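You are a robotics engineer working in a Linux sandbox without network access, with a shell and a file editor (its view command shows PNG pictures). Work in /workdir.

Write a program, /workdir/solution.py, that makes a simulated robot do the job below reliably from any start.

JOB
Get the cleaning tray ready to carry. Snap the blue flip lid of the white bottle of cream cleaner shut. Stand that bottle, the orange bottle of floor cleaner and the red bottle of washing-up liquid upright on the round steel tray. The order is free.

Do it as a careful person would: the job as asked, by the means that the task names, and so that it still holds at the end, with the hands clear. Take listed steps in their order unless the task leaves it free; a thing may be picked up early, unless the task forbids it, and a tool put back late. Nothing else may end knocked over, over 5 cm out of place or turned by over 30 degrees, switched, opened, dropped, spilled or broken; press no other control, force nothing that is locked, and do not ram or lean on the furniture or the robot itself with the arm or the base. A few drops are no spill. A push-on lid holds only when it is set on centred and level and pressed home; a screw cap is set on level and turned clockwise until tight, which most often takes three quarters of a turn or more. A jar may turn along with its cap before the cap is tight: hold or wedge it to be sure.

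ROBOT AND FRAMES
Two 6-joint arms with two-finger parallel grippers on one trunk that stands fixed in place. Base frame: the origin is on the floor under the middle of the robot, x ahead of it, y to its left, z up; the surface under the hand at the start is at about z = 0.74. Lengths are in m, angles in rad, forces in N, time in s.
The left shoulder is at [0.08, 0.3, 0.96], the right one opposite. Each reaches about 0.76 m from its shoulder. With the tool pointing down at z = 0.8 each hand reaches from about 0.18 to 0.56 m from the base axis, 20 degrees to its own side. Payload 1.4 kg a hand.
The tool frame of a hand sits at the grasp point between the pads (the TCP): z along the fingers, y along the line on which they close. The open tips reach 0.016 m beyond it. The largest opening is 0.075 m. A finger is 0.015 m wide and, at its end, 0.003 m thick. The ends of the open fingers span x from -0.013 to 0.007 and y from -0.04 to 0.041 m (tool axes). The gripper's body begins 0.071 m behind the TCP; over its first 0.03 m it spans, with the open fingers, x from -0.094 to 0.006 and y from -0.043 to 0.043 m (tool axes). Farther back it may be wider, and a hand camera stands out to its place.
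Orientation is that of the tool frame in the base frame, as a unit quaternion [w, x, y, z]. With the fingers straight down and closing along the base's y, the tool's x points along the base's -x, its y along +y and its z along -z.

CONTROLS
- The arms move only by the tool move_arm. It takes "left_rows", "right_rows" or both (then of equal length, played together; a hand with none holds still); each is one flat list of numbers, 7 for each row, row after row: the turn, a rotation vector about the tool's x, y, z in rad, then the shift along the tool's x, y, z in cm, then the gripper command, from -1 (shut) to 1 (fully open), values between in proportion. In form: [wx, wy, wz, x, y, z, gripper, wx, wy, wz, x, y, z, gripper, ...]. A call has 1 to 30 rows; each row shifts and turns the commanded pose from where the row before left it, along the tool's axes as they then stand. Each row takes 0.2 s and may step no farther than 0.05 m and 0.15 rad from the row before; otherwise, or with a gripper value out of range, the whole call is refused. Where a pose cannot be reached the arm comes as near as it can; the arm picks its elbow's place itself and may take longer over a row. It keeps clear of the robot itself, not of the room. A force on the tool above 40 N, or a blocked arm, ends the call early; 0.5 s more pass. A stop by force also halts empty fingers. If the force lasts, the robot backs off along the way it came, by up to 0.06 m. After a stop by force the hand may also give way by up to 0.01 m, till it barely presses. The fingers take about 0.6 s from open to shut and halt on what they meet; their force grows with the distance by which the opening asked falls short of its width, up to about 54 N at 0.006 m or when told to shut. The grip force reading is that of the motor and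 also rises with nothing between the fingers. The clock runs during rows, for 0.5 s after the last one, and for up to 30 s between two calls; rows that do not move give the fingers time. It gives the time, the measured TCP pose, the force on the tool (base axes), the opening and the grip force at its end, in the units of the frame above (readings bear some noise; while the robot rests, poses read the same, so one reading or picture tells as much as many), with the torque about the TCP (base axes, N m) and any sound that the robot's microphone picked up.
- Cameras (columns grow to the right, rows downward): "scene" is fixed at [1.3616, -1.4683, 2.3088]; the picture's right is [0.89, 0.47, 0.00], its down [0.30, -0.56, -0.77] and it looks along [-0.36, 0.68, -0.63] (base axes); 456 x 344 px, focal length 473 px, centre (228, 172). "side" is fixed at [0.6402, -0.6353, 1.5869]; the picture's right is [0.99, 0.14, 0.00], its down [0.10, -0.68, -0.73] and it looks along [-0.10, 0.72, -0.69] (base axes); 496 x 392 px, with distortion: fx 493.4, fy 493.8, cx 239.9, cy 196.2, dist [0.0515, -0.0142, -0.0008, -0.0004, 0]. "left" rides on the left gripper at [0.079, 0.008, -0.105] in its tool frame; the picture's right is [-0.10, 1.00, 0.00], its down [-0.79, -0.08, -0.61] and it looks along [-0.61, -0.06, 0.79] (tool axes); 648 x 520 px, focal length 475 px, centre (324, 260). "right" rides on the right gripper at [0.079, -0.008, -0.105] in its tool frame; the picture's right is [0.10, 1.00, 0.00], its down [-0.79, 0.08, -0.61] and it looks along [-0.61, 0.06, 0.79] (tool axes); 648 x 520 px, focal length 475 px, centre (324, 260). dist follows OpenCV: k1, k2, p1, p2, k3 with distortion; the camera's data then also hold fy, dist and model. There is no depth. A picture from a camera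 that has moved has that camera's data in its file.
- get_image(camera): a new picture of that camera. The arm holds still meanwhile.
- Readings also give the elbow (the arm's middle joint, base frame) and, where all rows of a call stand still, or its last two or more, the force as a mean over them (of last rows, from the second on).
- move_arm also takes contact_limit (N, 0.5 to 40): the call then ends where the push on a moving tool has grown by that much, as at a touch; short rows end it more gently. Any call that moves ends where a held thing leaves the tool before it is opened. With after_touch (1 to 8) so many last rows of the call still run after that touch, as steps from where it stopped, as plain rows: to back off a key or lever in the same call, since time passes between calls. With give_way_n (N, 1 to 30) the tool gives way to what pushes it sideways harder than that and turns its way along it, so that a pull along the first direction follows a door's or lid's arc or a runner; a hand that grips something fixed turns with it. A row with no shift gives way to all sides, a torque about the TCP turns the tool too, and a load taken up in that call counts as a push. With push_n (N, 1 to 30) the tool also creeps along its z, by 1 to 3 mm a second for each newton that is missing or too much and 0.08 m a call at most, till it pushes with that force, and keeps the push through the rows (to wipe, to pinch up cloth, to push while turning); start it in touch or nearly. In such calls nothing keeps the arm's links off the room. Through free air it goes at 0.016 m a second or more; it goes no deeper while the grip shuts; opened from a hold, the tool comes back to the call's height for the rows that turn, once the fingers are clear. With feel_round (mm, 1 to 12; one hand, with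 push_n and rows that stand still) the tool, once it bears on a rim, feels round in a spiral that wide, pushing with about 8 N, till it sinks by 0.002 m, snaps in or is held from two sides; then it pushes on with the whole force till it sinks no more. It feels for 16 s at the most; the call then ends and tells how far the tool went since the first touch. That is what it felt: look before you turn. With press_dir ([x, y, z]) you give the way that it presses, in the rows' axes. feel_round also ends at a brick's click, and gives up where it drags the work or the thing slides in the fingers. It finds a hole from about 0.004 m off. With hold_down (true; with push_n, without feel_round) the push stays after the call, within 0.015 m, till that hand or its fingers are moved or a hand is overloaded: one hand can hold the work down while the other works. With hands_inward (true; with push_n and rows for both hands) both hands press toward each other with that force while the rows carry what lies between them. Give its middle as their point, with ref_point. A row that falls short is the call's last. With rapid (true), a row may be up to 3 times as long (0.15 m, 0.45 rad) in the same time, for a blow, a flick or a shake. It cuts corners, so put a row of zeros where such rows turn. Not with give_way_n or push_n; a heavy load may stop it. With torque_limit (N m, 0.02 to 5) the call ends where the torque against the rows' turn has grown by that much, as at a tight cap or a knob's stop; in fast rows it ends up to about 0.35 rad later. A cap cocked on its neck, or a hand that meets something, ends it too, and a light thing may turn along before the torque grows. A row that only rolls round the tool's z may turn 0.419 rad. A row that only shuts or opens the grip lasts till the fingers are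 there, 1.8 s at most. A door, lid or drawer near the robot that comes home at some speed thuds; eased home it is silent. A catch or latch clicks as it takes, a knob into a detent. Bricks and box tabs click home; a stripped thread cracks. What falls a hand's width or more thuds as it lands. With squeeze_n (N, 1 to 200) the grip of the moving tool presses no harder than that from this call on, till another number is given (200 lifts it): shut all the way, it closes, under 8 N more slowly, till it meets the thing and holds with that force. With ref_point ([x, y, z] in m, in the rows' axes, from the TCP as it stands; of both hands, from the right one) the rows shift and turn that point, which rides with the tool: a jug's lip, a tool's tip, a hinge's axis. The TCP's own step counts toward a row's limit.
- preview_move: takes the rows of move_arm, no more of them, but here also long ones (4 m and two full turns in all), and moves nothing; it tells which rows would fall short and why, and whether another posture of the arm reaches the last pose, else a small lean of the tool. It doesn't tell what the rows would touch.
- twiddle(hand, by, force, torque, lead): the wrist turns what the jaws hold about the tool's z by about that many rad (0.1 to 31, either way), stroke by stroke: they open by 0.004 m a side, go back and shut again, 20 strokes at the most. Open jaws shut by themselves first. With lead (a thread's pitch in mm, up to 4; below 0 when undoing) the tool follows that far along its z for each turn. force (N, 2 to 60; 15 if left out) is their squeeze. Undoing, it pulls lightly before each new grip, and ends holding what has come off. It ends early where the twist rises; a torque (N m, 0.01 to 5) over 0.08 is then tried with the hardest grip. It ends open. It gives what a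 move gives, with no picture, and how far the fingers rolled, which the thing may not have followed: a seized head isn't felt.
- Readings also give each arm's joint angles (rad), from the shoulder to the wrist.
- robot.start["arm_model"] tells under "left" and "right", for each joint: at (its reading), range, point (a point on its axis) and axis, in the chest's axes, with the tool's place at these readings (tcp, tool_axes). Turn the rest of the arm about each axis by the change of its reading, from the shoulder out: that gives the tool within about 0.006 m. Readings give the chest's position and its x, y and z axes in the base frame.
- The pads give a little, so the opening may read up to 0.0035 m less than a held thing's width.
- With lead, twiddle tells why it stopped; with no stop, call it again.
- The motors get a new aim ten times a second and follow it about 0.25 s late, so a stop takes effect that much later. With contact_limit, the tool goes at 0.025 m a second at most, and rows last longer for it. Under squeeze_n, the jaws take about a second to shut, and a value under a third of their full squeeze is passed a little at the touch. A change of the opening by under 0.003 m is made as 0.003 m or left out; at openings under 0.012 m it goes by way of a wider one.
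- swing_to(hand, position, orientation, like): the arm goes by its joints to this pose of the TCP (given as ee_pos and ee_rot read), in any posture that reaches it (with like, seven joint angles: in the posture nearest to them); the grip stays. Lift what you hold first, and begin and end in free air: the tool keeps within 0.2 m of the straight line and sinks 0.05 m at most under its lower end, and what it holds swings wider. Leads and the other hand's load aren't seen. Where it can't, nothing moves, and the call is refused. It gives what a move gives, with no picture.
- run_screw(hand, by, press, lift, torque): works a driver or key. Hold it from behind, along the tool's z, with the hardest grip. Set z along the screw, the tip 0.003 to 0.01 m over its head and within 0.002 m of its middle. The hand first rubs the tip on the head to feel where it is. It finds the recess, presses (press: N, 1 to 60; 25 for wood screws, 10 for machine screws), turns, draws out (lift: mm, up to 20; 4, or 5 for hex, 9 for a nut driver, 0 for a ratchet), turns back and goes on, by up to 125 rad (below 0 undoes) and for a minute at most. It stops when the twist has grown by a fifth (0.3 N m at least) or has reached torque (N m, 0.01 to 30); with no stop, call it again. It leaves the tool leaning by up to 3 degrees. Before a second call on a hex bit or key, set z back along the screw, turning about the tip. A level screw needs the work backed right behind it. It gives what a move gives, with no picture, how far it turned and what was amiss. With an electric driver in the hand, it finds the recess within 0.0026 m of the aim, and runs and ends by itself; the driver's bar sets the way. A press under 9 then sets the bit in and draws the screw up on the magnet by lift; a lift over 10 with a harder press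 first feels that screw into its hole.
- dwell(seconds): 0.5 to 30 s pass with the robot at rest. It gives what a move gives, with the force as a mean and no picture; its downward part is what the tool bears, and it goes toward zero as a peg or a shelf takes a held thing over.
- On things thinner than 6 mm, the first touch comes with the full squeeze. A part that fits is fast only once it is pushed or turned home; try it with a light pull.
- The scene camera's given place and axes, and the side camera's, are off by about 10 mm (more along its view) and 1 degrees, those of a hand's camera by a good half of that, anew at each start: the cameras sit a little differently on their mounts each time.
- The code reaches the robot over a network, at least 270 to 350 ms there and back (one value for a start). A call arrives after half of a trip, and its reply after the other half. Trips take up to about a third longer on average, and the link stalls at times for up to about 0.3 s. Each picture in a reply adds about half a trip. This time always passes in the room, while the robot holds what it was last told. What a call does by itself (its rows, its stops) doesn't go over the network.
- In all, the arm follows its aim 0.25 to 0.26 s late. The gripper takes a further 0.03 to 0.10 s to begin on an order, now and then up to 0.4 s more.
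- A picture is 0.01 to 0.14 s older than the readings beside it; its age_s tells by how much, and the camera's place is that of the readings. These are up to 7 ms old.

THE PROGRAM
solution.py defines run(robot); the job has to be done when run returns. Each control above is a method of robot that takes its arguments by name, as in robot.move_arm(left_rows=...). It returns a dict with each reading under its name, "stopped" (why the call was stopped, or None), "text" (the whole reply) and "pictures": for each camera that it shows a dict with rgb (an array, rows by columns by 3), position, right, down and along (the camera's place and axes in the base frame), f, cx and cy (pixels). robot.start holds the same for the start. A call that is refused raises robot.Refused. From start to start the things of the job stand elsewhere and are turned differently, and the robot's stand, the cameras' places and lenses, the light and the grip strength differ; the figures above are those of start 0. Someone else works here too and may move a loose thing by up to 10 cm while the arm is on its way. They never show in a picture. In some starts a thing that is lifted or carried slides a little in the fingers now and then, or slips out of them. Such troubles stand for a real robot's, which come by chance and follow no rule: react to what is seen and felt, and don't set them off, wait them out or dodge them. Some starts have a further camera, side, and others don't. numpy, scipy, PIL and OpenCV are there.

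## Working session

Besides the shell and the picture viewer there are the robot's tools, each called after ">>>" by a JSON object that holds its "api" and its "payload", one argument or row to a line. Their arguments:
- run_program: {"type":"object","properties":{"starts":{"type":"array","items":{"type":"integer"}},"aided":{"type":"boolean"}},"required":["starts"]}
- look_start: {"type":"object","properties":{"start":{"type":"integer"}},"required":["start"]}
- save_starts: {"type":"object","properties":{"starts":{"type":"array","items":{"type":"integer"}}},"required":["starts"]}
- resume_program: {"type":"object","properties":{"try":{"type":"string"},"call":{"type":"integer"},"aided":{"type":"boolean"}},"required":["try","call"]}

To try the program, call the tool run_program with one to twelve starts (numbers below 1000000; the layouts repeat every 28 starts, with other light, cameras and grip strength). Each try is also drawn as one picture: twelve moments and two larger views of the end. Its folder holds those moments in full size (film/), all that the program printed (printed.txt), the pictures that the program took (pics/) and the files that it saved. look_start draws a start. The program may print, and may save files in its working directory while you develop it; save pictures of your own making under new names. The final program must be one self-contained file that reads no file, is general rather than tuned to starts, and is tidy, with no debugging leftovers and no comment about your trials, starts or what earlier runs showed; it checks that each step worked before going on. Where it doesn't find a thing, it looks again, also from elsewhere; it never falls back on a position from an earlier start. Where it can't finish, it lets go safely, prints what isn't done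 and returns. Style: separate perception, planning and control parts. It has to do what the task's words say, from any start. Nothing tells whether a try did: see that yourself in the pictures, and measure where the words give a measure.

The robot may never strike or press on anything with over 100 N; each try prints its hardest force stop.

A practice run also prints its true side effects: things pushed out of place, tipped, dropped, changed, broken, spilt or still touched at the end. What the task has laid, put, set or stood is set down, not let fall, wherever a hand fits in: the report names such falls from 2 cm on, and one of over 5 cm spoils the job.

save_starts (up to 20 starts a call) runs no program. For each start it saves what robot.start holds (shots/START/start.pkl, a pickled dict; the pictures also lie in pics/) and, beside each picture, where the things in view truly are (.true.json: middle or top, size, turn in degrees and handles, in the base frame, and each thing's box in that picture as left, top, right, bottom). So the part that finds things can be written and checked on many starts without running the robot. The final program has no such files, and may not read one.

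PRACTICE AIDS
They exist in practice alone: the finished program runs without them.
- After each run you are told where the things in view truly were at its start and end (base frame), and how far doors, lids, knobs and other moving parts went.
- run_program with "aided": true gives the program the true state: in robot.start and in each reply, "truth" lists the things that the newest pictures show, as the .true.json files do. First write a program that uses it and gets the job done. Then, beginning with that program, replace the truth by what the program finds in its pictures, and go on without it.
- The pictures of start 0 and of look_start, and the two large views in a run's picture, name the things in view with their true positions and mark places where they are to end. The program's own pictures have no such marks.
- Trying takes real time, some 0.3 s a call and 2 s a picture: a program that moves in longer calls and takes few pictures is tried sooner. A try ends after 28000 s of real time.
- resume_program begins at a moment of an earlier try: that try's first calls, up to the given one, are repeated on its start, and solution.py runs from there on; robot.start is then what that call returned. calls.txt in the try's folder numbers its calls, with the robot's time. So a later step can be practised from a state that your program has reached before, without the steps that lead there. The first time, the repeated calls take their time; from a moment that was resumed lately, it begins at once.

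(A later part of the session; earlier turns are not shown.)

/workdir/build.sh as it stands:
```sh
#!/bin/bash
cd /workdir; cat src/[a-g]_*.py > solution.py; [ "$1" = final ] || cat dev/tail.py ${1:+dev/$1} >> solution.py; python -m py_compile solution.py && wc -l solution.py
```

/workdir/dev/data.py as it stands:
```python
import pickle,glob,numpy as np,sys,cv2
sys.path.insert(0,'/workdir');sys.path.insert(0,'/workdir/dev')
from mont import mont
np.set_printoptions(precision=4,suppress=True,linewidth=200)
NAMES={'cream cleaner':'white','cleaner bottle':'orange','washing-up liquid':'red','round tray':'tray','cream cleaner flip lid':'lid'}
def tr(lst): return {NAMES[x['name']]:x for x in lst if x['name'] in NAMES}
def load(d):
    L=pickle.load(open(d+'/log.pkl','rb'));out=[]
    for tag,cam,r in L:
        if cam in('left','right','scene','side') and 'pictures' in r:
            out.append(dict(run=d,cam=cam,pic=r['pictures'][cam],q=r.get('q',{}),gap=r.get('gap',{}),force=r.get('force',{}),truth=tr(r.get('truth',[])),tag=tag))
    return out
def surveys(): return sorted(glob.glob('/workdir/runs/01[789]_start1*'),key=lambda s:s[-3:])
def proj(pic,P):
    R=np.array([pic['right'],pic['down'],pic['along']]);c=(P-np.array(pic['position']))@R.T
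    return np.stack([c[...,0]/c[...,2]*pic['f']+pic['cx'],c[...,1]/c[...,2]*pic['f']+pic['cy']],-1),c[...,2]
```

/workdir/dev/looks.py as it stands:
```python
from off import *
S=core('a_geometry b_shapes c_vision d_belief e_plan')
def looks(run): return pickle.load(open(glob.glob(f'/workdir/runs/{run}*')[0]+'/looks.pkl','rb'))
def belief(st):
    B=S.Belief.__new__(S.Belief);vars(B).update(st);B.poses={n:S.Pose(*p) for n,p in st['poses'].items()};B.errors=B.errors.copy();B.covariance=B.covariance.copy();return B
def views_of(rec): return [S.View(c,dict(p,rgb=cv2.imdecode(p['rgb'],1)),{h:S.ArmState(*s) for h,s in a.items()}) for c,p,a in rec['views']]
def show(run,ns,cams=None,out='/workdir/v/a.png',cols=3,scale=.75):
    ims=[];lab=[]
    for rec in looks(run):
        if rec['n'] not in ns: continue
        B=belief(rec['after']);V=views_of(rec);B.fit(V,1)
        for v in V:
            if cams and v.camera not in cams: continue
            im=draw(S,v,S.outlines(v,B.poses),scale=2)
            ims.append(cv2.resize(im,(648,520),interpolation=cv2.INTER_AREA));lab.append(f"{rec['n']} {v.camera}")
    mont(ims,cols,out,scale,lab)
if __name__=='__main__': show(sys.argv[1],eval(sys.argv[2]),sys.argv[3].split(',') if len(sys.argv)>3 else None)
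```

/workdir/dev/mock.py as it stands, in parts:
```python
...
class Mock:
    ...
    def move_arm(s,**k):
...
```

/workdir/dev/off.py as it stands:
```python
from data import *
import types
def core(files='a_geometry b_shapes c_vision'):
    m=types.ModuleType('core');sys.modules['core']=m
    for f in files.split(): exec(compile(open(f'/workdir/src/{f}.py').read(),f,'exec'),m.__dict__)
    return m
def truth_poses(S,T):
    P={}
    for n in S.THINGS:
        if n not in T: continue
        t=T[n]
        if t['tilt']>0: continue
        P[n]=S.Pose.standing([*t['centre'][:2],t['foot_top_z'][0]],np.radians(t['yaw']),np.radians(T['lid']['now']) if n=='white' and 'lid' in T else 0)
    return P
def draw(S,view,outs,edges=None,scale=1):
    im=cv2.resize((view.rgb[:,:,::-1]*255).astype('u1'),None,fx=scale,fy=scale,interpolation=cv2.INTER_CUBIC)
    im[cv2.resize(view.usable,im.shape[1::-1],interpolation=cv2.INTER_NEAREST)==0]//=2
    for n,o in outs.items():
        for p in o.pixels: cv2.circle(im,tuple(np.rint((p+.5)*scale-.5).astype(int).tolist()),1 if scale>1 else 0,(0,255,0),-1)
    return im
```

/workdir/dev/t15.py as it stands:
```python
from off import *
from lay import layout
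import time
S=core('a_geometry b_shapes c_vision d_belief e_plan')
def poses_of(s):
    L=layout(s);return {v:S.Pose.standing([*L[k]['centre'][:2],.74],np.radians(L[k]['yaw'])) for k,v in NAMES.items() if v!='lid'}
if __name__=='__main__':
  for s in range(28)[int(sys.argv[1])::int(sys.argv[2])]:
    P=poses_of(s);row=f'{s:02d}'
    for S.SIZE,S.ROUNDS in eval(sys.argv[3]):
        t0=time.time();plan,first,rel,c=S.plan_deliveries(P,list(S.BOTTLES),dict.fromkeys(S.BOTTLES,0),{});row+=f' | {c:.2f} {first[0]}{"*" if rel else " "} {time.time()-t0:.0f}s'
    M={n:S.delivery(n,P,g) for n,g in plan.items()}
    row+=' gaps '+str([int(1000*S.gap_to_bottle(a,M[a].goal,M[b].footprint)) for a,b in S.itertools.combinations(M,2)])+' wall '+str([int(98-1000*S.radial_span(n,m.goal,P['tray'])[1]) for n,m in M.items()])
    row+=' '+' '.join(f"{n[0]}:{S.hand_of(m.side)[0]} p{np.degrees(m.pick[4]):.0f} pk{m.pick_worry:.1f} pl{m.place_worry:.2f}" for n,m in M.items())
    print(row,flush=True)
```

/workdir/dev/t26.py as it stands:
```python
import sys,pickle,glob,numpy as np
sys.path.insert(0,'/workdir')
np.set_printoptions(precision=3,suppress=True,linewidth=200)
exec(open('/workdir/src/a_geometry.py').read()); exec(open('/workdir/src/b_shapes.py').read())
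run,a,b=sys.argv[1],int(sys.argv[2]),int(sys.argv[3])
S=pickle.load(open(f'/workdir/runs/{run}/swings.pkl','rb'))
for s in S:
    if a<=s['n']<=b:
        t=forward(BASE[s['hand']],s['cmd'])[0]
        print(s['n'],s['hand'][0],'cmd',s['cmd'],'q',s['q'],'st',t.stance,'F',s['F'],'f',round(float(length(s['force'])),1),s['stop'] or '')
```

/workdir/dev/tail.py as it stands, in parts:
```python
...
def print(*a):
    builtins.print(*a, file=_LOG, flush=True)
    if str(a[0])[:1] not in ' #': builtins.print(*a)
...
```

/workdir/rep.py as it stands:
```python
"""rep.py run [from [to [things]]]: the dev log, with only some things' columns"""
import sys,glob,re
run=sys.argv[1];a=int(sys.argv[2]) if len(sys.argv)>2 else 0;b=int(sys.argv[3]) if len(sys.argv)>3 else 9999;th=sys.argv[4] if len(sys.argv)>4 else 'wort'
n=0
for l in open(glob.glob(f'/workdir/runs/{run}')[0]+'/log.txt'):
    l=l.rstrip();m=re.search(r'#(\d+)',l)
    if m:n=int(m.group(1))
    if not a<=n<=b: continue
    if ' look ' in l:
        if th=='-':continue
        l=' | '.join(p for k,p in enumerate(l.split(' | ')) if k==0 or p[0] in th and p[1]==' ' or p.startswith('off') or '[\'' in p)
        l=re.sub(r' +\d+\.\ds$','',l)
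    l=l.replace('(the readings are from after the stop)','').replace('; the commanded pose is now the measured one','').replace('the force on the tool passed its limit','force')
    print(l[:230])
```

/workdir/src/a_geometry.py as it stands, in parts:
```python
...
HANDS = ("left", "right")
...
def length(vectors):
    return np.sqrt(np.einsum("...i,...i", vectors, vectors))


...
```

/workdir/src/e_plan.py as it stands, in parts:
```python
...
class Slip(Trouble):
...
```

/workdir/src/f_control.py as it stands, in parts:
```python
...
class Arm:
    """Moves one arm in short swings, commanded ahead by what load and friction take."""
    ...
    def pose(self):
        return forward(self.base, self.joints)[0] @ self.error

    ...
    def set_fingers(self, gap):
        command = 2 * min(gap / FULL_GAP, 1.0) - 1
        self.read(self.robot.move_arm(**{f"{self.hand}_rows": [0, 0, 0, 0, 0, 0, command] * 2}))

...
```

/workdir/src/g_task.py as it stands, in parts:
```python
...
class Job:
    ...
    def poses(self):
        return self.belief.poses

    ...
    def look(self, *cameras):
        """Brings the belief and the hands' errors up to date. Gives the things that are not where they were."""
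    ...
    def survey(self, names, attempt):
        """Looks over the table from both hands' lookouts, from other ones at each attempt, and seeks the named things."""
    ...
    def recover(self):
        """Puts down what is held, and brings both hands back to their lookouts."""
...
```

```bash
cd /workdir; cat dev/px.py; cat > dev/dx.py <<'E'

# dev experiment: let a bottle go near the tray's wall
_X = {}
_shut = Job.shut_lid
def _choose(job):
    if not _X:
        t = job.poses['tray'].origin; k = int(np.argmin([np.hypot(t[0] - x, t[1] - y) for x, y, *_ in _CASES])); _X.update(name=_CASES[k][2], R=_CASES[k][3]); print('CASE', _X)
_CASES = [(0.757, -0.26, 'orange', .175), (0.8, -0.131, 'red', .15), (0.742, 0.09, 'red', .175), (0.691, 0.296, 'orange', .135), (0.735, 0.138, 'orange', .16), (0.741, -0.042, 'white', .17),
          (0.666, 0.223, 'red', .12), (0.758, -0.238, 'white', .14), (0.798, 0.144, 'red', .165), (0.747, -0.165, 'orange', .105), (0.689, -0.173, 'white', .16), (0.794, -0.262, 'white', .105)]
def shut_lid(self):
    _choose(self)
    if _X['name'] == 'white': return _shut(self)
    self.lid_shut = True
Job.shut_lid = shut_lid
_waiting = Job.waiting
Job.waiting = lambda self: [n for n in _waiting(self) if n == _X.get('name', n)]
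_hop = Arm.hop
def hop(self, stance, free=True):
    if self.hold and 'done' not in _X and free:
        tray = _JOB.poses['tray'].origin; away = lambda s: length((s[:3] - tray)[:2])
        if away(stance) < _X['R'] <= away(self.stance):
            _X['done'] = 1
            _hop(self, min(np.linspace(self.stance, stance, 30), key=lambda s: abs(away(s) - _X['R'])))
            self.robot.move_arm(**{f"{self.hand}_rows": [0, 0, 0, 0, 0, 0, 1] * 6}); self.set_fingers(0.0); print('DROPPED at call', SPY.n)
            self.stance, self.bias = self.pose.stance, np.zeros(6); raise Slip()
    return _hop(self, stance, free)
Arm.hop = hop
_init = Job.__init__
def init(self, robot):
    global _JOB
    _init(self, robot); _JOB = self
Job.__init__ = init
MOST_SURVEYS = 2
_step = Job.step
def step(self):
    if 'done' in _X:
        _X['done'] += 1
        if _X['done'] > 2: return False
        self.recover(); self.look(*self.fixed, *HANDS); self.survey([_X['name']], 1); self.look(*self.fixed, *HANDS); return True
    return _step(self)
Job.step = step
E
./build.sh dx.py; cat dev/mock.py | head -80
```

```text
_shut = Job.shut_lid
def shut_lid(self):
    _shut(self)
    if self.lid_shut or SPY.n > 330: raise SystemExit
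Job.shut_lid = shut_lid
_run2 = run
def run(robot):
    try: _run2(robot)
    except SystemExit: pass
1824 solution.py
"""an offline stand-in for the robot: ideal soft arms, flat-shaded pictures, scripted troubles"""
from off import *
from t15 import poses_of
import time
S=core('a_geometry b_shapes c_vision d_belief e_plan f_control g_task')
np.set_printoptions(precision=3,suppress=True,linewidth=200)
COL=dict(white=(225,225,215),orange=(230,130,30),red=(200,30,30),blue=(30,70,170))
class Mock:
    class Refused(Exception):pass
    def __init__(s,k,events=(),side=True):
        s.P={n:S.Pose(p.origin,p.axes,S.LID_AJAR*(n=='white')) for n,p in poses_of(k).items()}
        st=pickle.load(open(f'/workdir/shots/{k}/start.pkl','rb'));s.cams={c:dict(p,dist=None) for c,p in st['pictures'].items() if side or c!='side'}
        s.q={};s.gap={h:.075 for h in S.HANDS};s.held=None;s.n=0;s.events=list(events);s.mount={};s.notes=[];s.cmd={};s.since=0
        for h in S.HANDS:
            a,m=st[f'{h}_joint angles'],-S.SIDE[h];s.q[h]=s.cmd[h]=np.array([m*a[0],a[1],a[3],a[4],m*(np.pi/2-a[5]),m*a[6]])
            p=s.cams[h];s.mount[h]=s.tool(h).inverse()@S.Pose(np.array(p['position']),np.array([p['right'],p['down'],p['along']]).T)
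        s.start=dict(s.reply(),pictures=s.cams)
    def tool(s,h): return S.forward(S.BASE[h],s.q[h])[0]
    def reply(s,text='',stopped=None):
        r=dict(text=text,stopped=stopped,time_s=s.n)
        for h,q in s.q.items():
            m=-S.SIDE[h];r[f'{h}_joint angles']=[m*q[0],q[1],0,q[2],q[3],np.pi/2-m*q[4],m*q[5]];r[f'{h}_finger_gap']=s.gap[h];r[f'{h}_ft_force']=[0,0,0]
        return r
    def note(s,x):
        if not s.notes or s.notes[-1][1]!=x: s.notes.append((s.n,x))
    def ground(s,p):
        r=S.length((p-s.P['tray'].origin)[...,:2]);return .74+np.where(r<.15,np.interp(r,[.098,.15],[.004,.044]),0)
    def sunk(s,n,pose):
        pts=pose.place(np.vstack(S.BODY_PIECES[n]));return (s.ground(pts)-pts[:,2]).max()
    def solve(s,h):
        cmd=s.cmd[h];b=S.BASE[h];text='';q0=s.q[h];near=S.length(s.tool(h).origin-s.P['white'].place(S.LID_PIVOT))<.07
        def at(f,where=(0,0,0)):
            q=cmd
            for _ in range(3):q=cmd-S.lead_for(b,q,f*S.UP,where)
            return q-np.clip(q-q0,-S.Arm.FRICTION,S.Arm.FRICTION)
        if s.held and s.held[0]==h:
            _,n,g=s.held;w=S.BOTTLES[n].weight
            for f in np.arange(w,-40,-.1):
                s.q[h]=at(f);s.P[n]=s.tool(h)@g
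                if s.sunk(n,s.P[n])<=0:break
            if f<-8:s.note(f'pressed {n}')
        else:
            s.q[h]=at(0);W=s.P['white'];tip=lambda:W.inverse().place(s.tool(h).place(S.FINGERTIP))-S.LID_PIVOT
            t=tip()
            if s.gap[h]<.005 and near and W.tilt<.1:
                for f in np.arange(0,-40,-.5):
                    s.q[h]=at(f,S.FINGERTIP);t=tip();r=S.length(t[1:]);a=np.arctan2(t[2],-t[1])%(2*np.pi)-np.arcsin(min(.0107/r,1))
                    if a>.08 and a<4:break
                    if t[2]>.02:break
                if r<.042 or f<0:
                    lid=min(W.lid,a)
                    if f<-11 and lid>0:lid=0;text='heard: click'
                    s.P['white']=S.replace(W,lid=lid)
        sph=S.arm_spheres(b,s.q[h],s.gap[h])
        for n in S.BOTTLES:
            if s.held and s.held[1]==n:continue
            k=slice(16,None) if S.length(s.tool(h).origin-s.P[n].place(S.UP*.22))<.07 else slice(None)
            if S.gap_to_bottle(n,s.P[n],(sph[0][k],sph[1][k]))<-.003:s.note(f'{h} HIT {n}')
            if s.held and s.P[s.held[1]].tilt<.3 and S.gap_to_bottle(n,s.P[n],S.footprint(s.held[1],s.P[s.held[1]]))<-.002:s.note(f'load HIT {n}')
        if (sph[0][:,2]-sph[1]).min()<.738:s.note(f'{h} HIT table')
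        return text
    def tick(s):
        s.n+=1;s.since=s.since+1 if s.held else 0
        for e in list(s.events):
            if e(s):s.events.remove(e)
    def swing_to(s,hand,position,orientation,like):
        s.tick();a,m=like,-S.SIDE[hand];s.cmd[hand]=np.array([m*a[0],a[1],a[3],a[4],m*(np.pi/2-a[5]),m*a[6]]);return s.reply(s.solve(hand))
    def move_arm(s,**k):
        s.tick();h=[x for x in k if x.endswith('_rows')][0][:-5];g=(k[h+'_rows'][-1]+1)/2*.075
        if s.held and s.held[0]==h and g>s.gap[h]:
            n=s.held[1];p=s.P[n];s.held=None
            if s.sunk(n,p)<-.005 or .1<p.tilt<1.3:s.note(f'DROP {n} {s.sunk(n,p):.3f} tilt {p.tilt:.2f}')
            if p.tilt<.2:s.P[n]=S.Pose.standing([*p.origin[:2],s.ground(p.origin)],p.yaw,p.lid)
        if g==0:
            for n,b in S.BOTTLES.items():
                c=s.tool(h).inverse().place(s.P[n].place(b.grip_height*S.UP))
                if S.length(c)<.014 and s.gap[h]>b.grip_width:s.held=(h,n,s.tool(h).inverse()@s.P[n]);g=b.grip_width
        s.gap[h]=g;return s.reply()
    def dwell(s,seconds): s.tick();return s.reply()
    def get_image(s,camera):
```

>>> {"api": "run_program", "payload": {
  "starts": [199,203,204,210,211,215,216,217,220,221,222,223],
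  "aided": true
}}

```text
start 199: the program ran to its end; ended at 311 s after 258 calls; force stops 0; side effects: floor cleaner tipped; picture: runs/032_start199/film.png
truly, at the start (base frame, m): cream cleaner flip lid middle [0.54, 0.011, 0.964], turned to 110.0 degrees (shut 0.0, open 150.0); cream cleaner middle [0.532, 0.04, 0.843], turned -166.0 degrees; round tray middle [0.757, -0.26, 0.763], turned -58.0 degrees; cleaner bottle middle [0.581, 0.139, 0.864], turned -62.0 degrees; washing-up liquid middle [0.771, 0.192, 0.852], turned -72.0 degrees; lid middle [0.581, 0.139, 0.979], turned -62.0 degrees
truly, at the end (base frame, m): cream cleaner flip lid middle [0.54, 0.011, 0.964], turned to 110.0 degrees (shut 0.0, open 150.0); cream cleaner middle [0.532, 0.04, 0.843], turned -166.0 degrees; round tray middle [0.757, -0.26, 0.763], turned -58.0 degrees; cleaner bottle middle [0.527, -0.093, 0.771], turned -72.0 degrees; washing-up liquid middle [0.771, 0.192, 0.852], turned -72.0 degrees; lid middle [0.418, -0.13, 0.771], turned -72.0 degrees
truly, parts that move: cream cleaner flip lid turns from 0 (shut) to 150 (open) degrees: 110 at the start, 110 to 110 on the way, 110 at the end
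CASE {'name': 'orange', 'R': 0.175}
Trouble: no clear way for the right hand.
Trouble: the bottle slipped out.
Trouble: the right arm met with resistance.
Trouble: not found: orange.
Not done: the floor cleaner does not stand on the tray.
calls 258 cpu 76

start 203: the program ran to its end; ended at 240 s after 184 calls; force stops 0; side effects: washing up liquid tipped; washing up liquid was dropped, not set down; washing-up liquid was let fall 10 cm into its place; picture: runs/032_start203/film.png
truly, at the start (base frame, m): cream cleaner flip lid middle [0.478, -0.079, 0.964], turned to 110.0 degrees (shut 0.0, open 150.0); cream cleaner middle [0.479, -0.049, 0.843], turned 178.0 degrees; round tray middle [0.8, -0.131, 0.763], turned 96.0 degrees; cleaner bottle middle [0.595, 0.148, 0.864], turned -33.0 degrees; washing-up liquid middle [0.806, 0.378, 0.852], turned 0.0 degrees; lid middle [0.595, 0.148, 0.979], turned -33.0 degrees
truly, at the end (base frame, m): cream cleaner flip lid middle [0.478, -0.079, 0.964], turned to 110.0 degrees (shut 0.0, open 150.0); cream cleaner middle [0.479, -0.049, 0.843], turned 178.0 degrees; round tray middle [0.799, -0.132, 0.763], turned 96.0 degrees; cleaner bottle middle [0.595, 0.148, 0.864], turned -33.0 degrees; washing-up liquid middle [0.662, 0.168, 0.779], turned 28.0 degrees; lid middle [0.595, 0.148, 0.979], turned -33.0 degrees
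truly, parts that move: cream cleaner flip lid turns from 0 (shut) to 150 (open) degrees: 110 at the start, 110 to 110 on the way, 110 at the end
CASE {'name': 'red', 'R': 0.15}
DROPPED at call 125
Trouble: the bottle slipped out.
Not done: the washing-up liquid does not stand on the tray.
calls 184 cpu 57

start 204: the program ran to its end; ended at 210 s after 174 calls; force stops 0; side effects: washing up liquid tipped; washing up liquid was dropped, not set down; picture: runs/032_start204/film.png
truly, at the start (base frame, m): cream cleaner flip lid middle [0.504, 0.051, 0.964], turned to 110.0 degrees (shut 0.0, open 150.0); cream cleaner middle [0.478, 0.035, 0.843], turned -59.0 degrees; round tray middle [0.742, 0.09, 0.763], turned -98.0 degrees; cleaner bottle middle [0.38, 0.227, 0.864], turned 23.0 degrees; washing-up liquid middle [0.354, 0.358, 0.852], turned -44.0 degrees; lid middle [0.38, 0.227, 0.979], turned 23.0 degrees
truly, at the end (base frame, m): cream cleaner flip lid middle [0.504, 0.051, 0.964], turned to 110.0 degrees (shut 0.0, open 150.0); cream cleaner middle [0.478, 0.035, 0.843], turned -59.0 degrees; round tray middle [0.744, 0.087, 0.763], turned -99.0 degrees; cleaner bottle middle [0.38, 0.227, 0.864], turned 23.0 degrees; washing-up liquid middle [0.51, 0.363, 0.779], turned -136.0 degrees; lid middle [0.38, 0.227, 0.979], turned 23.0 degrees
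truly, parts that move: cream cleaner flip lid turns from 0 (shut) to 150 (open) degrees: 110 at the start, 110 to 110 on the way, 110 at the end
CASE {'name': 'red', 'R': 0.175}
DROPPED at call 117
Trouble: the bottle slipped out.
Not done: the washing-up liquid does not stand on the tray.
calls 174 cpu 44

start 210: the program ran to its end; ended at 213 s after 175 calls; force stops 0; side effects: floor cleaner tipped; floor cleaner was dropped, not set down; picture: runs/032_start210/film.png
truly, at the start (base frame, m): cream cleaner flip lid middle [0.535, 0.047, 0.964], turned to 110.0 degrees (shut 0.0, open 150.0); cream cleaner middle [0.553, 0.023, 0.843], turned 36.0 degrees; round tray middle [0.691, 0.296, 0.763], turned 93.0 degrees; cleaner bottle middle [0.326, 0.121, 0.864], turned -2.0 degrees; washing-up liquid middle [0.177, 0.505, 0.852], turned 137.0 degrees; lid middle [0.326, 0.121, 0.979], turned -2.0 degrees
truly, at the end (base frame, m): cream cleaner flip lid middle [0.535, 0.047, 0.964], turned to 110.0 degrees (shut 0.0, open 150.0); cream cleaner middle [0.553, 0.023, 0.843], turned 36.0 degrees; round tray middle [0.687, 0.294, 0.763], turned 93.0 degrees; cleaner bottle middle [0.426, 0.352, 0.771], turned 38.0 degrees; washing-up liquid middle [0.177, 0.505, 0.852], turned 137.0 degrees; lid middle [0.355, 0.443, 0.771], turned 38.0 degrees
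truly, parts that move: cream cleaner flip lid turns from 0 (shut) to 150 (open) degrees: 110 at the start, 110 to 110 on the way, 110 at the end
CASE {'name': 'orange', 'R': 0.135}
DROPPED at call 117
Trouble: the bottle slipped out.
Not done: the floor cleaner does not stand on the tray.
calls 175 cpu 46

start 211: the program ran to its end; ended at 201 s after 162 calls; force stops 0; side effects: floor cleaner tipped; floor cleaner was dropped, not set down; cleaner bottle was let fall 13 cm into its place; picture: runs/032_start211/film.png
truly, at the start (base frame, m): cream cleaner flip lid middle [0.524, -0.166, 0.964], turned to 110.0 degrees (shut 0.0, open 150.0); cream cleaner middle [0.494, -0.162, 0.843], turned -98.0 degrees; round tray middle [0.735, 0.138, 0.763], turned 90.0 degrees; cleaner bottle middle [0.511, 0.184, 0.864], turned -96.0 degrees; washing-up liquid middle [0.354, 0.29, 0.852], turned -174.0 degrees; lid middle [0.511, 0.184, 0.979], turned -96.0 degrees
truly, at the end (base frame, m): cream cleaner flip lid middle [0.524, -0.166, 0.964], turned to 110.0 degrees (shut 0.0, open 150.0); cream cleaner middle [0.494, -0.162, 0.843], turned -98.0 degrees; round tray middle [0.735, 0.138, 0.763], turned 89.0 degrees; cleaner bottle middle [0.411, 0.173, 0.771], turned -84.0 degrees; washing-up liquid middle [0.354, 0.29, 0.852], turned -174.0 degrees
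truly, parts that move: cream cleaner flip lid turns from 0 (shut) to 150 (open) degrees: 110 at the start, 110 to 110 on the way, 110 at the end
CASE {'name': 'orange', 'R': 0.16}
DROPPED at call 105
Trouble: the bottle slipped out.
Not done: the floor cleaner does not stand on the tray.
calls 162 cpu 44

start 215: the program ran to its end; ended at 356 s after 327 calls; force stops 0; side effects: cream cleaner was dropped, not set down; cream cleaner was let fall 5 cm into its place; picture: runs/032_start215/film.png
truly, at the start (base frame, m): cream cleaner flip lid middle [0.521, -0.136, 0.964], turned to 110.0 degrees (shut 0.0, open 150.0); cream cleaner middle [0.491, -0.139, 0.843], turned -84.0 degrees; round tray middle [0.741, -0.042, 0.763], turned -63.0 degrees; cleaner bottle middle [0.464, 0.233, 0.864], turned 157.0 degrees; washing-up liquid middle [0.664, 0.298, 0.852], turned 25.0 degrees; lid middle [0.464, 0.233, 0.979], turned 157.0 degrees
truly, at the end (base frame, m): cream cleaner flip lid middle [0.573, -0.093, 0.95], turned to -0.0 degrees (shut 0.0, open 150.0); cream cleaner middle [0.574, -0.093, 0.843], turned -77.0 degrees; round tray middle [0.741, -0.042, 0.763], turned -63.0 degrees; cleaner bottle middle [0.464, 0.233, 0.864], turned 157.0 degrees; washing-up liquid middle [0.664, 0.298, 0.852], turned 25.0 degrees; lid middle [0.464, 0.233, 0.979], turned 157.0 degrees
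truly, parts that move: cream cleaner flip lid turns from 0 (shut) to 150 (open) degrees: 110 at the start, 0 to 110 on the way, -0 at the end
CASE {'name': 'white', 'R': 0.17}
Trouble: the bottle slipped out.
DROPPED at call 270
Trouble: the bottle slipped out.
Not done: the cream cleaner does not stand on the tray.
calls 327 cpu 54

start 216: the program ran to its end; ended at 195 s after 158 calls; force stops 0; side effects: washing up liquid tipped; washing up liquid was dropped, not set down; washing-up liquid was let fall 13 cm into its place; picture: runs/032_start216/film.png
truly, at the start (base frame, m): cream cleaner flip lid middle [0.662, -0.178, 0.964], turned to 110.0 degrees (shut 0.0, open 150.0); cream cleaner middle [0.632, -0.173, 0.843], turned -100.0 degrees; round tray middle [0.666, 0.223, 0.763], turned -27.0 degrees; cleaner bottle middle [0.482, -0.075, 0.864], turned -55.0 degrees; washing-up liquid middle [0.457, 0.085, 0.852], turned -25.0 degrees; lid middle [0.482, -0.075, 0.979], turned -55.0 degrees
truly, at the end (base frame, m): cream cleaner flip lid middle [0.662, -0.178, 0.964], turned to 110.0 degrees (shut 0.0, open 150.0); cream cleaner middle [0.632, -0.173, 0.843], turned -100.0 degrees; round tray middle [0.676, 0.225, 0.763], turned -26.0 degrees; cleaner bottle middle [0.482, -0.075, 0.864], turned -55.0 degrees; washing-up liquid middle [0.691, 0.277, 0.784], turned -63.0 degrees; lid middle [0.482, -0.075, 0.979], turned -55.0 degrees
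truly, parts that move: cream cleaner flip lid turns from 0 (shut) to 150 (open) degrees: 110 at the start, 110 to 110 on the way, 110 at the end
CASE {'name': 'red', 'R': 0.12}
DROPPED at call 101
Trouble: the bottle slipped out.
Not done: the washing-up liquid does not stand on the tray.
calls 158 cpu 46

start 217: the program ran to its end; ended at 269 s after 241 calls; force stops 0; side effects: cream cleaner tipped; cream cleaner was dropped, not set down; cream cleaner was let fall 14 cm into its place; picture: runs/032_start217/film.png
truly, at the start (base frame, m): cream cleaner flip lid middle [0.537, -0.025, 0.964], turned to 110.0 degrees (shut 0.0, open 150.0); cream cleaner middle [0.523, 0.002, 0.843], turned -151.0 degrees; round tray middle [0.758, -0.238, 0.763], turned 70.0 degrees; cleaner bottle middle [0.668, 0.162, 0.864], turned 93.0 degrees; washing-up liquid middle [0.797, 0.135, 0.852], turned -46.0 degrees; lid middle [0.668, 0.162, 0.979], turned 93.0 degrees
truly, at the end (base frame, m): cream cleaner flip lid middle [0.527, 0.059, 0.763], turned to 0.0 degrees (shut 0.0, open 150.0); cream cleaner middle [0.587, -0.031, 0.763], turned -146.0 degrees; round tray middle [0.758, -0.238, 0.763], turned 69.0 degrees; cleaner bottle middle [0.668, 0.162, 0.864], turned 93.0 degrees; washing-up liquid middle [0.797, 0.135, 0.852], turned -46.0 degrees
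truly, parts that move: cream cleaner flip lid turns from 0 (shut) to 150 (open) degrees: 110 at the start, -0 to 110 on the way, 0 at the end
CASE {'name': 'white', 'R': 0.14}
DROPPED at call 186
Trouble: the bottle slipped out.
Not done: the cream cleaner does not stand on the tray.
calls 241 cpu 47

start 220: the program ran to its end; ended at 257 s after 218 calls; force stops 0; side effects: washing up liquid tipped; washing up liquid was dropped, not set down; washing-up liquid was let fall 11 cm into its place; picture: runs/032_start220/film.png
truly, at the start (base frame, m): cream cleaner flip lid middle [0.777, -0.272, 0.964], turned to 110.0 degrees (shut 0.0, open 150.0); cream cleaner middle [0.778, -0.242, 0.843], turned 178.0 degrees; round tray middle [0.798, 0.144, 0.763], turned 28.0 degrees; cleaner bottle middle [0.57, -0.105, 0.864], turned 84.0 degrees; washing-up liquid middle [0.383, 0.136, 0.852], turned 16.0 degrees; lid middle [0.57, -0.105, 0.979], turned 84.0 degrees
truly, at the end (base frame, m): cream cleaner flip lid middle [0.777, -0.272, 0.964], turned to 110.0 degrees (shut 0.0, open 150.0); cream cleaner middle [0.778, -0.242, 0.843], turned 178.0 degrees; round tray middle [0.798, 0.143, 0.763], turned 28.0 degrees; cleaner bottle middle [0.57, -0.105, 0.864], turned 84.0 degrees; washing-up liquid middle [0.482, 0.204, 0.765], turned 94.0 degrees; lid middle [0.57, -0.105, 0.979], turned 84.0 degrees
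truly, parts that move: cream cleaner flip lid turns from 0 (shut) to 150 (open) degrees: 110 at the start, 110 to 110 on the way, 110 at the end
CASE {'name': 'red', 'R': 0.165}
Trouble: the bottle slipped out.
DROPPED at call 161
Trouble: the bottle slipped out.
Not done: the washing-up liquid does not stand on the tray.
calls 218 cpu 51

start 221: the program ran to its end; ended at 220 s after 170 calls; force stops 0; side effects: floor cleaner tipped; floor cleaner was dropped, not set down; picture: runs/032_start221/film.png
truly, at the start (base frame, m): cream cleaner flip lid middle [0.426, -0.059, 0.964], turned to 110.0 degrees (shut 0.0, open 150.0); cream cleaner middle [0.433, -0.089, 0.843], turned 12.0 degrees; round tray middle [0.747, -0.165, 0.763], turned 28.0 degrees; cleaner bottle middle [0.598, 0.094, 0.864], turned 21.0 degrees; washing-up liquid middle [0.778, 0.277, 0.852], turned 118.0 degrees; lid middle [0.598, 0.094, 0.979], turned 21.0 degrees
truly, at the end (base frame, m): cream cleaner flip lid middle [0.426, -0.059, 0.964], turned to 110.0 degrees (shut 0.0, open 150.0); cream cleaner middle [0.433, -0.089, 0.843], turned 12.0 degrees; round tray middle [0.744, -0.167, 0.763], turned 29.0 degrees; cleaner bottle middle [0.798, -0.172, 0.792], turned 82.0 degrees; washing-up liquid middle [0.778, 0.277, 0.852], turned 118.0 degrees
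truly, parts that move: cream cleaner flip lid turns from 0 (shut) to 150 (open) degrees: 110 at the start, 110 to 110 on the way, 110 at the end
CASE {'name': 'orange', 'R': 0.105}
DROPPED at call 114
Trouble: the bottle slipped out.
Not done: the floor cleaner does not stand on the tray.
calls 170 cpu 47

start 222: the program ran to its end; ended at 294 s after 242 calls; force stops 0; side effects: cream cleaner tipped; cream cleaner was dropped, not set down; cream cleaner was let fall 12 cm into its place; picture: runs/032_start222/film.png
truly, at the start (base frame, m): cream cleaner flip lid middle [0.451, 0.019, 0.964], turned to 110.0 degrees (shut 0.0, open 150.0); cream cleaner middle [0.463, 0.047, 0.843], turned 157.0 degrees; round tray middle [0.689, -0.173, 0.763], turned -2.0 degrees; cleaner bottle middle [0.565, 0.111, 0.864], turned 93.0 degrees; washing-up liquid middle [0.626, 0.256, 0.852], turned -82.0 degrees; lid middle [0.565, 0.111, 0.979], turned 93.0 degrees
truly, at the end (base frame, m): cream cleaner flip lid middle [0.419, 0.137, 0.779], turned to -0.0 degrees (shut 0.0, open 150.0); cream cleaner middle [0.485, 0.051, 0.779], turned -140.0 degrees; round tray middle [0.689, -0.173, 0.763], turned -2.0 degrees; cleaner bottle middle [0.565, 0.111, 0.864], turned 93.0 degrees; washing-up liquid middle [0.626, 0.256, 0.852], turned -82.0 degrees; lid middle [0.565, 0.111, 0.979], turned 93.0 degrees
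truly, parts that move: cream cleaner flip lid turns from 0 (shut) to 150 (open) degrees: 110 at the start, -0 to 110 on the way, -0 at the end
CASE {'name': 'white', 'R': 0.16}
DROPPED at call 185
Trouble: the bottle slipped out.
Not done: the cream cleaner does not stand on the tray.
calls 242 cpu 51

start 223: the program ran to its end; ended at 292 s after 271 calls; force stops 0; side effects: cream cleaner tipped; cream cleaner was dropped, not set down; cream cleaner was let fall 11 cm into its place; picture: runs/032_start223/film.png
truly, at the start (base frame, m): cream cleaner flip lid middle [0.418, -0.304, 0.964], turned to 110.0 degrees (shut 0.0, open 150.0); cream cleaner middle [0.443, -0.321, 0.843], turned 56.0 degrees; round tray middle [0.794, -0.262, 0.763], turned -18.0 degrees; cleaner bottle middle [0.421, -0.153, 0.864], turned -15.0 degrees; washing-up liquid middle [0.583, 0.027, 0.852], turned -129.0 degrees; lid middle [0.421, -0.153, 0.979], turned -15.0 degrees
truly, at the end (base frame, m): cream cleaner flip lid middle [0.928, -0.249, 0.802], turned to 0.0 degrees (shut 0.0, open 150.0); cream cleaner middle [0.822, -0.254, 0.784], turned 92.0 degrees; round tray middle [0.809, -0.261, 0.763], turned -19.0 degrees; cleaner bottle middle [0.421, -0.153, 0.864], turned -15.0 degrees; washing-up liquid middle [0.583, 0.027, 0.852], turned -129.0 degrees; lid middle [0.421, -0.153, 0.979], turned -15.0 degrees
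truly, parts that move: cream cleaner flip lid turns from 0 (shut) to 150 (open) degrees: 110 at the start, -0 to 110 on the way, 0 at the end
CASE {'name': 'white', 'R': 0.105}
DROPPED at call 217
Trouble: the bottle slipped out.
Not done: the cream cleaner does not stand on the tray.
calls 271 cpu 49
```

```bash
cd /workdir; python rep.py 032_start199 47 200 o | cut -c1-200
```

```text
  #47 look sdlr | o s0.64/310 6,-1,0 y1
CASE {'name': 'orange', 'R': 0.175}
  #52 look sdlr | o s0.64/308 6,-1,0 y0
   plan_deliveries ['orange', np.False_, 0.07] 4s
#52 t=75 transfer orange right pick [0.587 0.138 0.981 0.585 0.402] place [ 0.719 -0.287  0.984  0.461  0.402] worry 0.06 0.01
  #63 look sdlr | o s0.60/439 6,-2,-0 y1
  #72 look sdlr | o s0.58/401 6,-1,-0 y1 | off [ 1 -1  1] h0.84
  #78 look sdr | o s0.61/290 7,-1,-0 y1 | off [1 0 2] h0.85
  #85 look sdr | o s0.59/295 6,-2,-0 y1 | off [1 2 0] h0.76
#86 t=114 load 0->10 gap 0.0381 off [3.208 0.755 0.887] F [-7.0, -6.3, 0.6]
  #97 look sdlr | o s0.53/337 6,-0,-0 y1 | off [-3 -1 -7] h0.77
#97 t=122 put
Trouble: no clear way for the right hand.
#97 t=122 put_away
  #102 look sdlr | o s0.55/342 6,-1,0 y1 | off [-2 -1 -6] h0.80
#102 t=136 put
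  #110 look sdlr | o s0.55/319 5,-1,1 y1 | off [ 0 -2 -5] h0.81
  #118 look sdlr | o s0.57/303 8,-1,1 y3 | off [ 3 -2  0] h0.73
  #125 look sdlr | o s0.58/317 7,-1,0 y3 | off [-2  1  0] h0.85
  #133 look sdlr | o s0.59/322 7,-1,1 y4 | off [1 1 4] h0.84
  #140 look sdlr | o s0.60/318 7,-2,1 y3 | off [ 1 -1  1] h0.85
#143 t=186 load 10->0 gap 0.0377 off [0.523 0.96  4.327] F [3.8, 1.3, -8.2]
  #157 look sdlr | o s0.61/373 7,-1,0 y3 | off [3 1 5] h0.86
#157 t=197 withdraw
  #168 look sdlr | o s0.67/469 6,-1,0 y3
   plan_deliveries ['orange', np.False_, 0.0] 0s
#168 t=209 transfer orange right pick [0.67  0.004 0.981 0.465 0.278] place [ 0.756 -0.226  0.984 -0.048  0.278] worry 0.00 0.00
  #180 look sdlr | o s0.61/314 7,-1,0 y3 | off [ 0 -2  0] h0.83
  #186 look sdr | o s0.62/322 7,-1,0 y3 | off [-1  0  3] h0.81
  #193 look sdr | o s0.61/307 7,-0,0 y3 | off [ 0  1 -1] h0.79
#194 t=238 load 0->10 gap 0.0379 off [-0.183  0.387 -0.622] F [-6.2, -3.6, -0.6]
```

View /workdir/runs/032_start199/film.png

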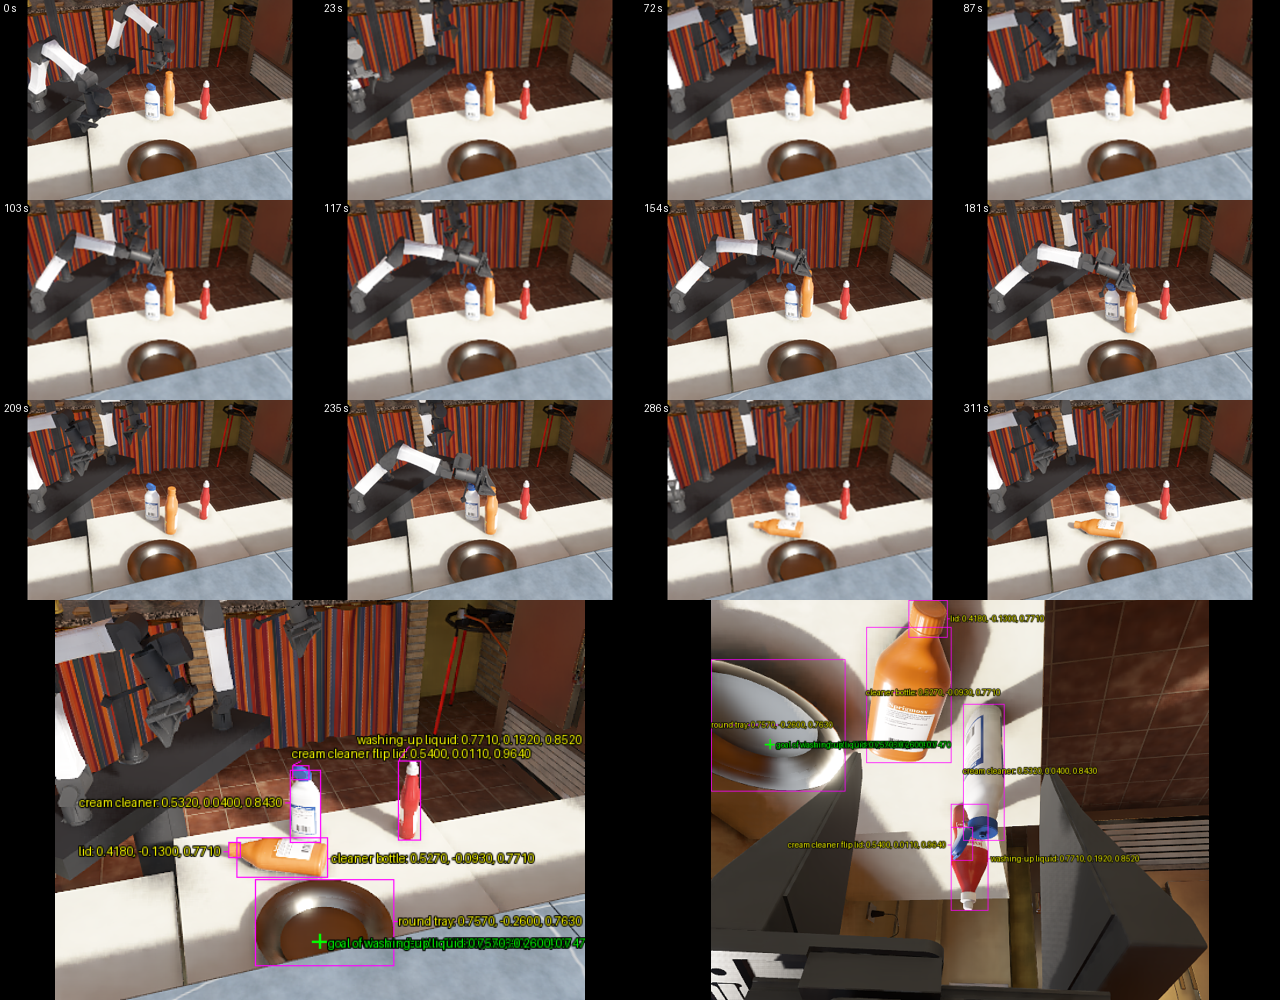

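```bash
cd /workdir; python rep.py 032_start199 194 260 o | cut -c1-220; python dev/t26.py 032_start199 200 225 | cut -c1-230
```

```text
#194 t=238 load 0->10 gap 0.0379 off [-0.183  0.387 -0.622] F [-6.2, -3.6, -0.6]
  #205 look sdlr | o s0.55/268 7,-1,0 y3 t1/2 | off [  0  -3 -12] h0.79
#205 t=246 put
   #208 !! ['heard: thud']
Trouble: the bottle slipped out.
   #213 !! ['stopped (right hand): the held thing left the tool']
Trouble: the right arm met with resistance.
  #218 look sdlr | o s0.00/0 154,47,93 y4 t0/90 | t s0.72/386 5,-2,-1 ['orange']
#218 t=257 survey
Trouble: not found: orange.
  #258 look sdlr | o s0.00/0 154,47,93 y4 t0/90 | t s0.71/375 5,-2,-1 ['orange']
Not done: the floor cleaner does not stand on the tray.
calls 258 cpu 76
200 r cmd [ 0.455  0.734  1.013 -0.267  0.005  0.061] q [ 0.456  0.845  1.084 -0.052  0.009  0.066] st [ 0.68   0.007  1.15   0.465 -0.09 ] F [-3.5, -1.6, -14.3] f 10.5 
206 r cmd [ 0.399  0.701  1.049 -0.252  0.075  0.051] q [ 0.4    0.812  1.1   -0.044  0.07   0.054] st [ 0.685 -0.021  1.151  0.477 -0.073] F [4.7, 1.2, -11.2] f 10.5 
207 r cmd [ 0.361  0.671  0.969 -0.163  0.111  0.041] q [ 0.363  0.745  1.019 -0.063  0.108  0.047] st [ 0.684 -0.043  1.188  0.475 -0.092] F [2.0, 1.2, -5.3] f 10.5 
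213 r cmd [ 0.356  0.623  0.956 -0.109  0.107  0.088] q [ 0.363  0.656  0.983 -0.161  0.107  0.047] st [ 0.673 -0.049  1.213  0.472 -0.1  ] F [1.1, 0.9, 0.3] f 0.0 stopped (right hand): the held thing left the tool; the commanded 
221 r cmd [0.146 0.508 1.076 0.171 0.08  0.055] q [0.14  0.522 1.077 0.154 0.08  0.049] st [ 0.673 -0.194  1.161  0.214  0.183] F [1.7, -1.5, 0.3] f 0.0 
222 r cmd [-0.068  0.368  1.162  0.494  0.058  0.059] q [-0.068  0.382  1.155  0.485  0.058  0.056] st [ 0.613 -0.325  1.132 -0.042  0.453] F [-4.0, -0.8, -3.8] f 0.0 
223 r cmd [-0.282  0.229  1.247  0.818  0.036  0.062] q [-0.283  0.243  1.236  0.812  0.042  0.056] st [ 0.513 -0.422  1.108 -0.296  0.724] F [8.1, -1.8, 4.7] f 0.0 
224 r cmd [-0.495  0.089  1.333  1.142  0.014  0.067] q [-0.496  0.094  1.328  1.131  0.019  0.065] st [ 0.389 -0.472  1.093 -0.544  0.994] F [2.7, -1.4, 3.4] f 0.0 
225 r cmd [-0.709 -0.051  1.419  1.466 -0.008  0.068] q [-0.709 -0.045  1.414  1.459 -0.002  0.07 ] st [ 0.263 -0.472  1.089 -0.776  1.263] F [2.3, -1.1, 1.2] f 0.0 
```

```bash
cd /workdir; for s in 203:r 204:r 210:o 211:o 215:w 216:r 217:w 220:r 221:o 222:w 223:w; do echo "== $s"; python rep.py 032_start${s%:*} 0 999 ${s#*:} | sed -n '/DROPPED/,$p' | grep look | cut -c1-120; done; cat dev/off.py; cat dev/replay.py
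```

```text
== 203:r
  #132 look sdlr | r s0.00/0 67,-165,74 y-73 t0/90 | t s0.90/406 -4,-0,-1 ['red']
  #145 look sdlr | r s0.00/0 67,-165,74 y-73 t0/90 | t s0.89/449 -4,-0,-1 ['red']
  #184 look sdlr | r s0.58/110 -555,649,74 y-89 t0/90
== 204:r
  #124 look sdlr | r s0.00/0 119,-130,74 y85 t0/90 | t s0.87/380 -6,5,0 ['red']
  #135 look sdlr | r s0.00/0 119,-130,74 y85 t0/90 | t s0.86/493 -6,4,0 ['red']
  #174 look sdlr | r s0.00/0 119,-130,74 y85 t0/90 | t s0.86/415 -7,5,-0 ['red']
== 210:o
  #124 look sdlr | o s0.00/0 145,-117,93 y-9 t0/90 | t s0.81/361 1,-0,-1 ['orange']
  #135 look sdlr | o s0.00/0 145,-117,93 y-9 t0/90 | t s0.83/491 0,-0,-1 ['orange']
  #175 look sdlr | o s0.00/0 145,-117,93 y-9 t0/90 | t s0.83/332 -1,-0,-2 ['orange']
== 211:o
  #112 look sdlr | o s0.00/0 165,-11,93 y-11 t0/90 | t s0.86/444 -2,-5,-0 ['orange']
  #123 look sdlr | o s0.00/0 165,-11,93 y-11 t0/90 | t s0.86/559 -2,-5,-0 ['orange']
  #162 look sdlr | o s0.00/0 165,-11,93 y-11 t0/90 | t s0.85/462 -3,-5,-0 ['orange']
== 215:w
  #277 look sdlr | w s0.86/258 4,-3,-1 y-2 L0/-0
  #288 look sdlr | w s0.81/382 3,-3,-1 y-2 L0/-0
  #327 look sdlr | w s0.81/310 4,-5,-0 y-1 L0/-0
== 216:r
  #108 look sdlr | r s0.00/0 -128,-118,68 y39 t0/82 | off [0 0 1] h0.00 ['red']
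  #119 look sdlr | r s0.00/0 -128,-118,68 y39 t0/82 | t s0.74/568 -2,-1,-1 ['red']
  #158 look sdlr | r s0.41/77 -490,-901,68 y-26 t0/82
== 217:w
  #193 look sdlr | w s0.00/0 65,-109,80 y-9 t0/90 L0/0 | t s0.89/419 -6,-2,-0 ['white']
  #204 look sdlr | w s0.00/0 65,-109,80 y-9 t0/90 L0/0 | t s0.90/576 -5,-2,-0 ['white']
  #241 look sdlr | w s0.00/0 65,-109,80 y-9 t0/90 L0/0 | t s0.90/426 -6,-4,-0 ['white']
== 220:r
  #168 look sdlr | r s0.00/0 154,-51,88 y-59 t0/90 | t s0.83/396 2,-2,-1 ['red']
  #179 look sdlr | r s0.00/0 154,-51,88 y-59 t0/90 | t s0.84/527 2,-2,-1 ['red']
  #218 look sdlr | r s0.00/0 154,-51,88 y-59 t0/90 | t s0.84/396 2,-3,-1 ['red']
== 221:o
  #121 look sdlr | o s0.00/0 -107,92,72 y-66 t0/81 | t s0.66/371 6,1,-1 ['orange']
  #132 look sdlr | o s0.00/0 -107,92,72 y-66 t0/81 | t s0.69/519 5,0,-1 ['orange']
  #170 look sdlr | o s0.00/0 -107,92,72 y-66 t0/81 | t s0.68/370 5,-1,-1 ['orange']
== 222:w
  #192 look sdlr | w s0.00/0 84,-117,64 y-85 t0/90 L0/-0 | t s0.88/400 -4,-3,-1 ['white']
  #203 look sdlr | w s0.00/0 84,-117,64 y-85 t0/90 L0/-0 | t s0.88/545 -4,-3,-1 ['white']
  #242 look sdlr | w s0.00/0 84,-117,64 y-85 t0/90 L0/-0 | t s0.90/446 -4,-4,-1 ['white']
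== 223:w
  #224 look sdlr | w s0.00/0 -118,-4,59 y-28 t0/80 L0/0 | t s0.67/413 14,3,-1 ['white', 'tray']
  #234 look sdlr | w s0.00/0 -118,-4,59 y-28 t0/80 L0/0 | t s0.69/538 14,3,-1 ['white']
  #271 look sdlr | w s0.00/0 -118,-4,59 y-28 t0/80 L0/0 | t s0.66/390 14,6,-1 ['white']
from data import *
import types
def core(files='a_geometry b_shapes c_vision'):
    m=types.ModuleType('core');sys.modules['core']=m
    for f in files.split(): exec(compile(open(f'/workdir/src/{f}.py').read(),f,'exec'),m.__dict__)
    return m
def truth_poses(S,T):
    P={}
    for n in S.THINGS:
        if n not in T: continue
        t=T[n]
        if t['tilt']>0: continue
        P[n]=S.Pose.standing([*t['centre'][:2],t['foot_top_z'][0]],np.radians(t['yaw']),np.radians(T['lid']['now']) if n=='white' and 'lid' in T else 0)
    return P
def draw(S,view,outs,edges=None,scale=1):
    im=cv2.resize((view.rgb[:,:,::-1]*255).astype('u1'),None,fx=scale,fy=scale,interpolation=cv2.INTER_CUBIC)
    im[cv2.resize(view.usable,im.shape[1::-1],interpolation=cv2.INTER_NEAREST)==0]//=2
    for n,o in outs.items():
        for p in o.pixels: cv2.circle(im,tuple(np.rint((p+.5)*scale-.5).astype(int).tolist()),1 if scale>1 else 0,(0,255,0),-1)
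    return im
"""sequential replay of recorded looks with the current Belief: replay.py part parts '[runs]' [v]"""
from looks import *
import time
from dataclasses import replace
MID={'white':.1027,'orange':.124,'red':.1125,'tray':.023}
def replay(run,upto=9999,verbose=False):
    R=looks(run);fixed=tuple(k for k in R[0]['belief']['block'] if k in('scene','side'))
    B=S.Belief(fixed);prev=None;errs=[];weak=[];alarms=[];hs=[];t0=time.time()
    for rec in R:
        if rec['n']>upto:break
        st=rec['belief'];B.mounts=dict(st['mounts']);held=None
        if prev:
            for n,p in st['poses'].items():
                b=st['block'][n];c0,c1=prev['covariance'],st['covariance']
                if np.array_equal(c0[b,b],c1[b,b]): continue
                if not c1[b,:b.start].any(): B.put(n,S.Pose(*p),np.sqrt(np.diag(c1[b,b])))
                else: B.poses[n]=replace(B.poses[n],lid=min(B.poses[n].lid,p[2]));B.loosen(n,np.sqrt(np.maximum(np.diag(c1[b,b]-c0[b,b]),0)))
        V=views_of(rec);before=dict(B.poses)
        if rec['kind']=='discover': B.discover(V,*rec['args'])
        else:
            held=rec['args'][0];B.follow(V,*rec['args'])
            mv=[n for n,p in B.poses.items() if n!=held and(n in B.lost or S.length(p.origin-before[n].origin)>.012 or n!='tray' and abs(S.wrap(p.yaw-before[n].yaw))>.25)]
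            if mv: alarms.append((rec['n'],mv))
            for h in S.HANDS:
                if B.sight.get(h,0)>40:
                    hs.append(B.support[h])
                    if B.support[h]<.45: weak.append((rec['n'],h[0],round(float(B.support[h]),2),B.sight[h]))
        row=''
        for n,p in B.poses.items():
            t=rec['truth'].get(n)
            if t and n not in B.lost: e=(p.place([0,0,MID[n]])-t['centre'])*1000;errs.append(e);row+=f' | {n[0]} {B.support[n]:.2f} {e.round().astype(int)}'
        if verbose: print(rec['n'],''.join(v.camera[:2] for v in V)[:8],row,*(f'{h[0]} {B.support[h]:.2f}/{B.sight[h]}' for h in S.HANDS if B.sight.get(h)))
        prev=rec['after']
    e=np.array(errs);print(run,'rms',np.sqrt((e**2).mean(0)).round(1),'max',np.abs(e).max(0).round(),'hand sup %.2f'%np.mean(hs or[0]),'weak',weak,'alarms',alarms,'%.0fs'%(time.time()-t0),flush=True)
    return B
if __name__=='__main__':
    k,m=int(sys.argv[1]),int(sys.argv[2])
    for a in eval(sys.argv[3])[k::m]: replay(*(a if isinstance(a,tuple) else (a,)),verbose=len(sys.argv)>4)
```

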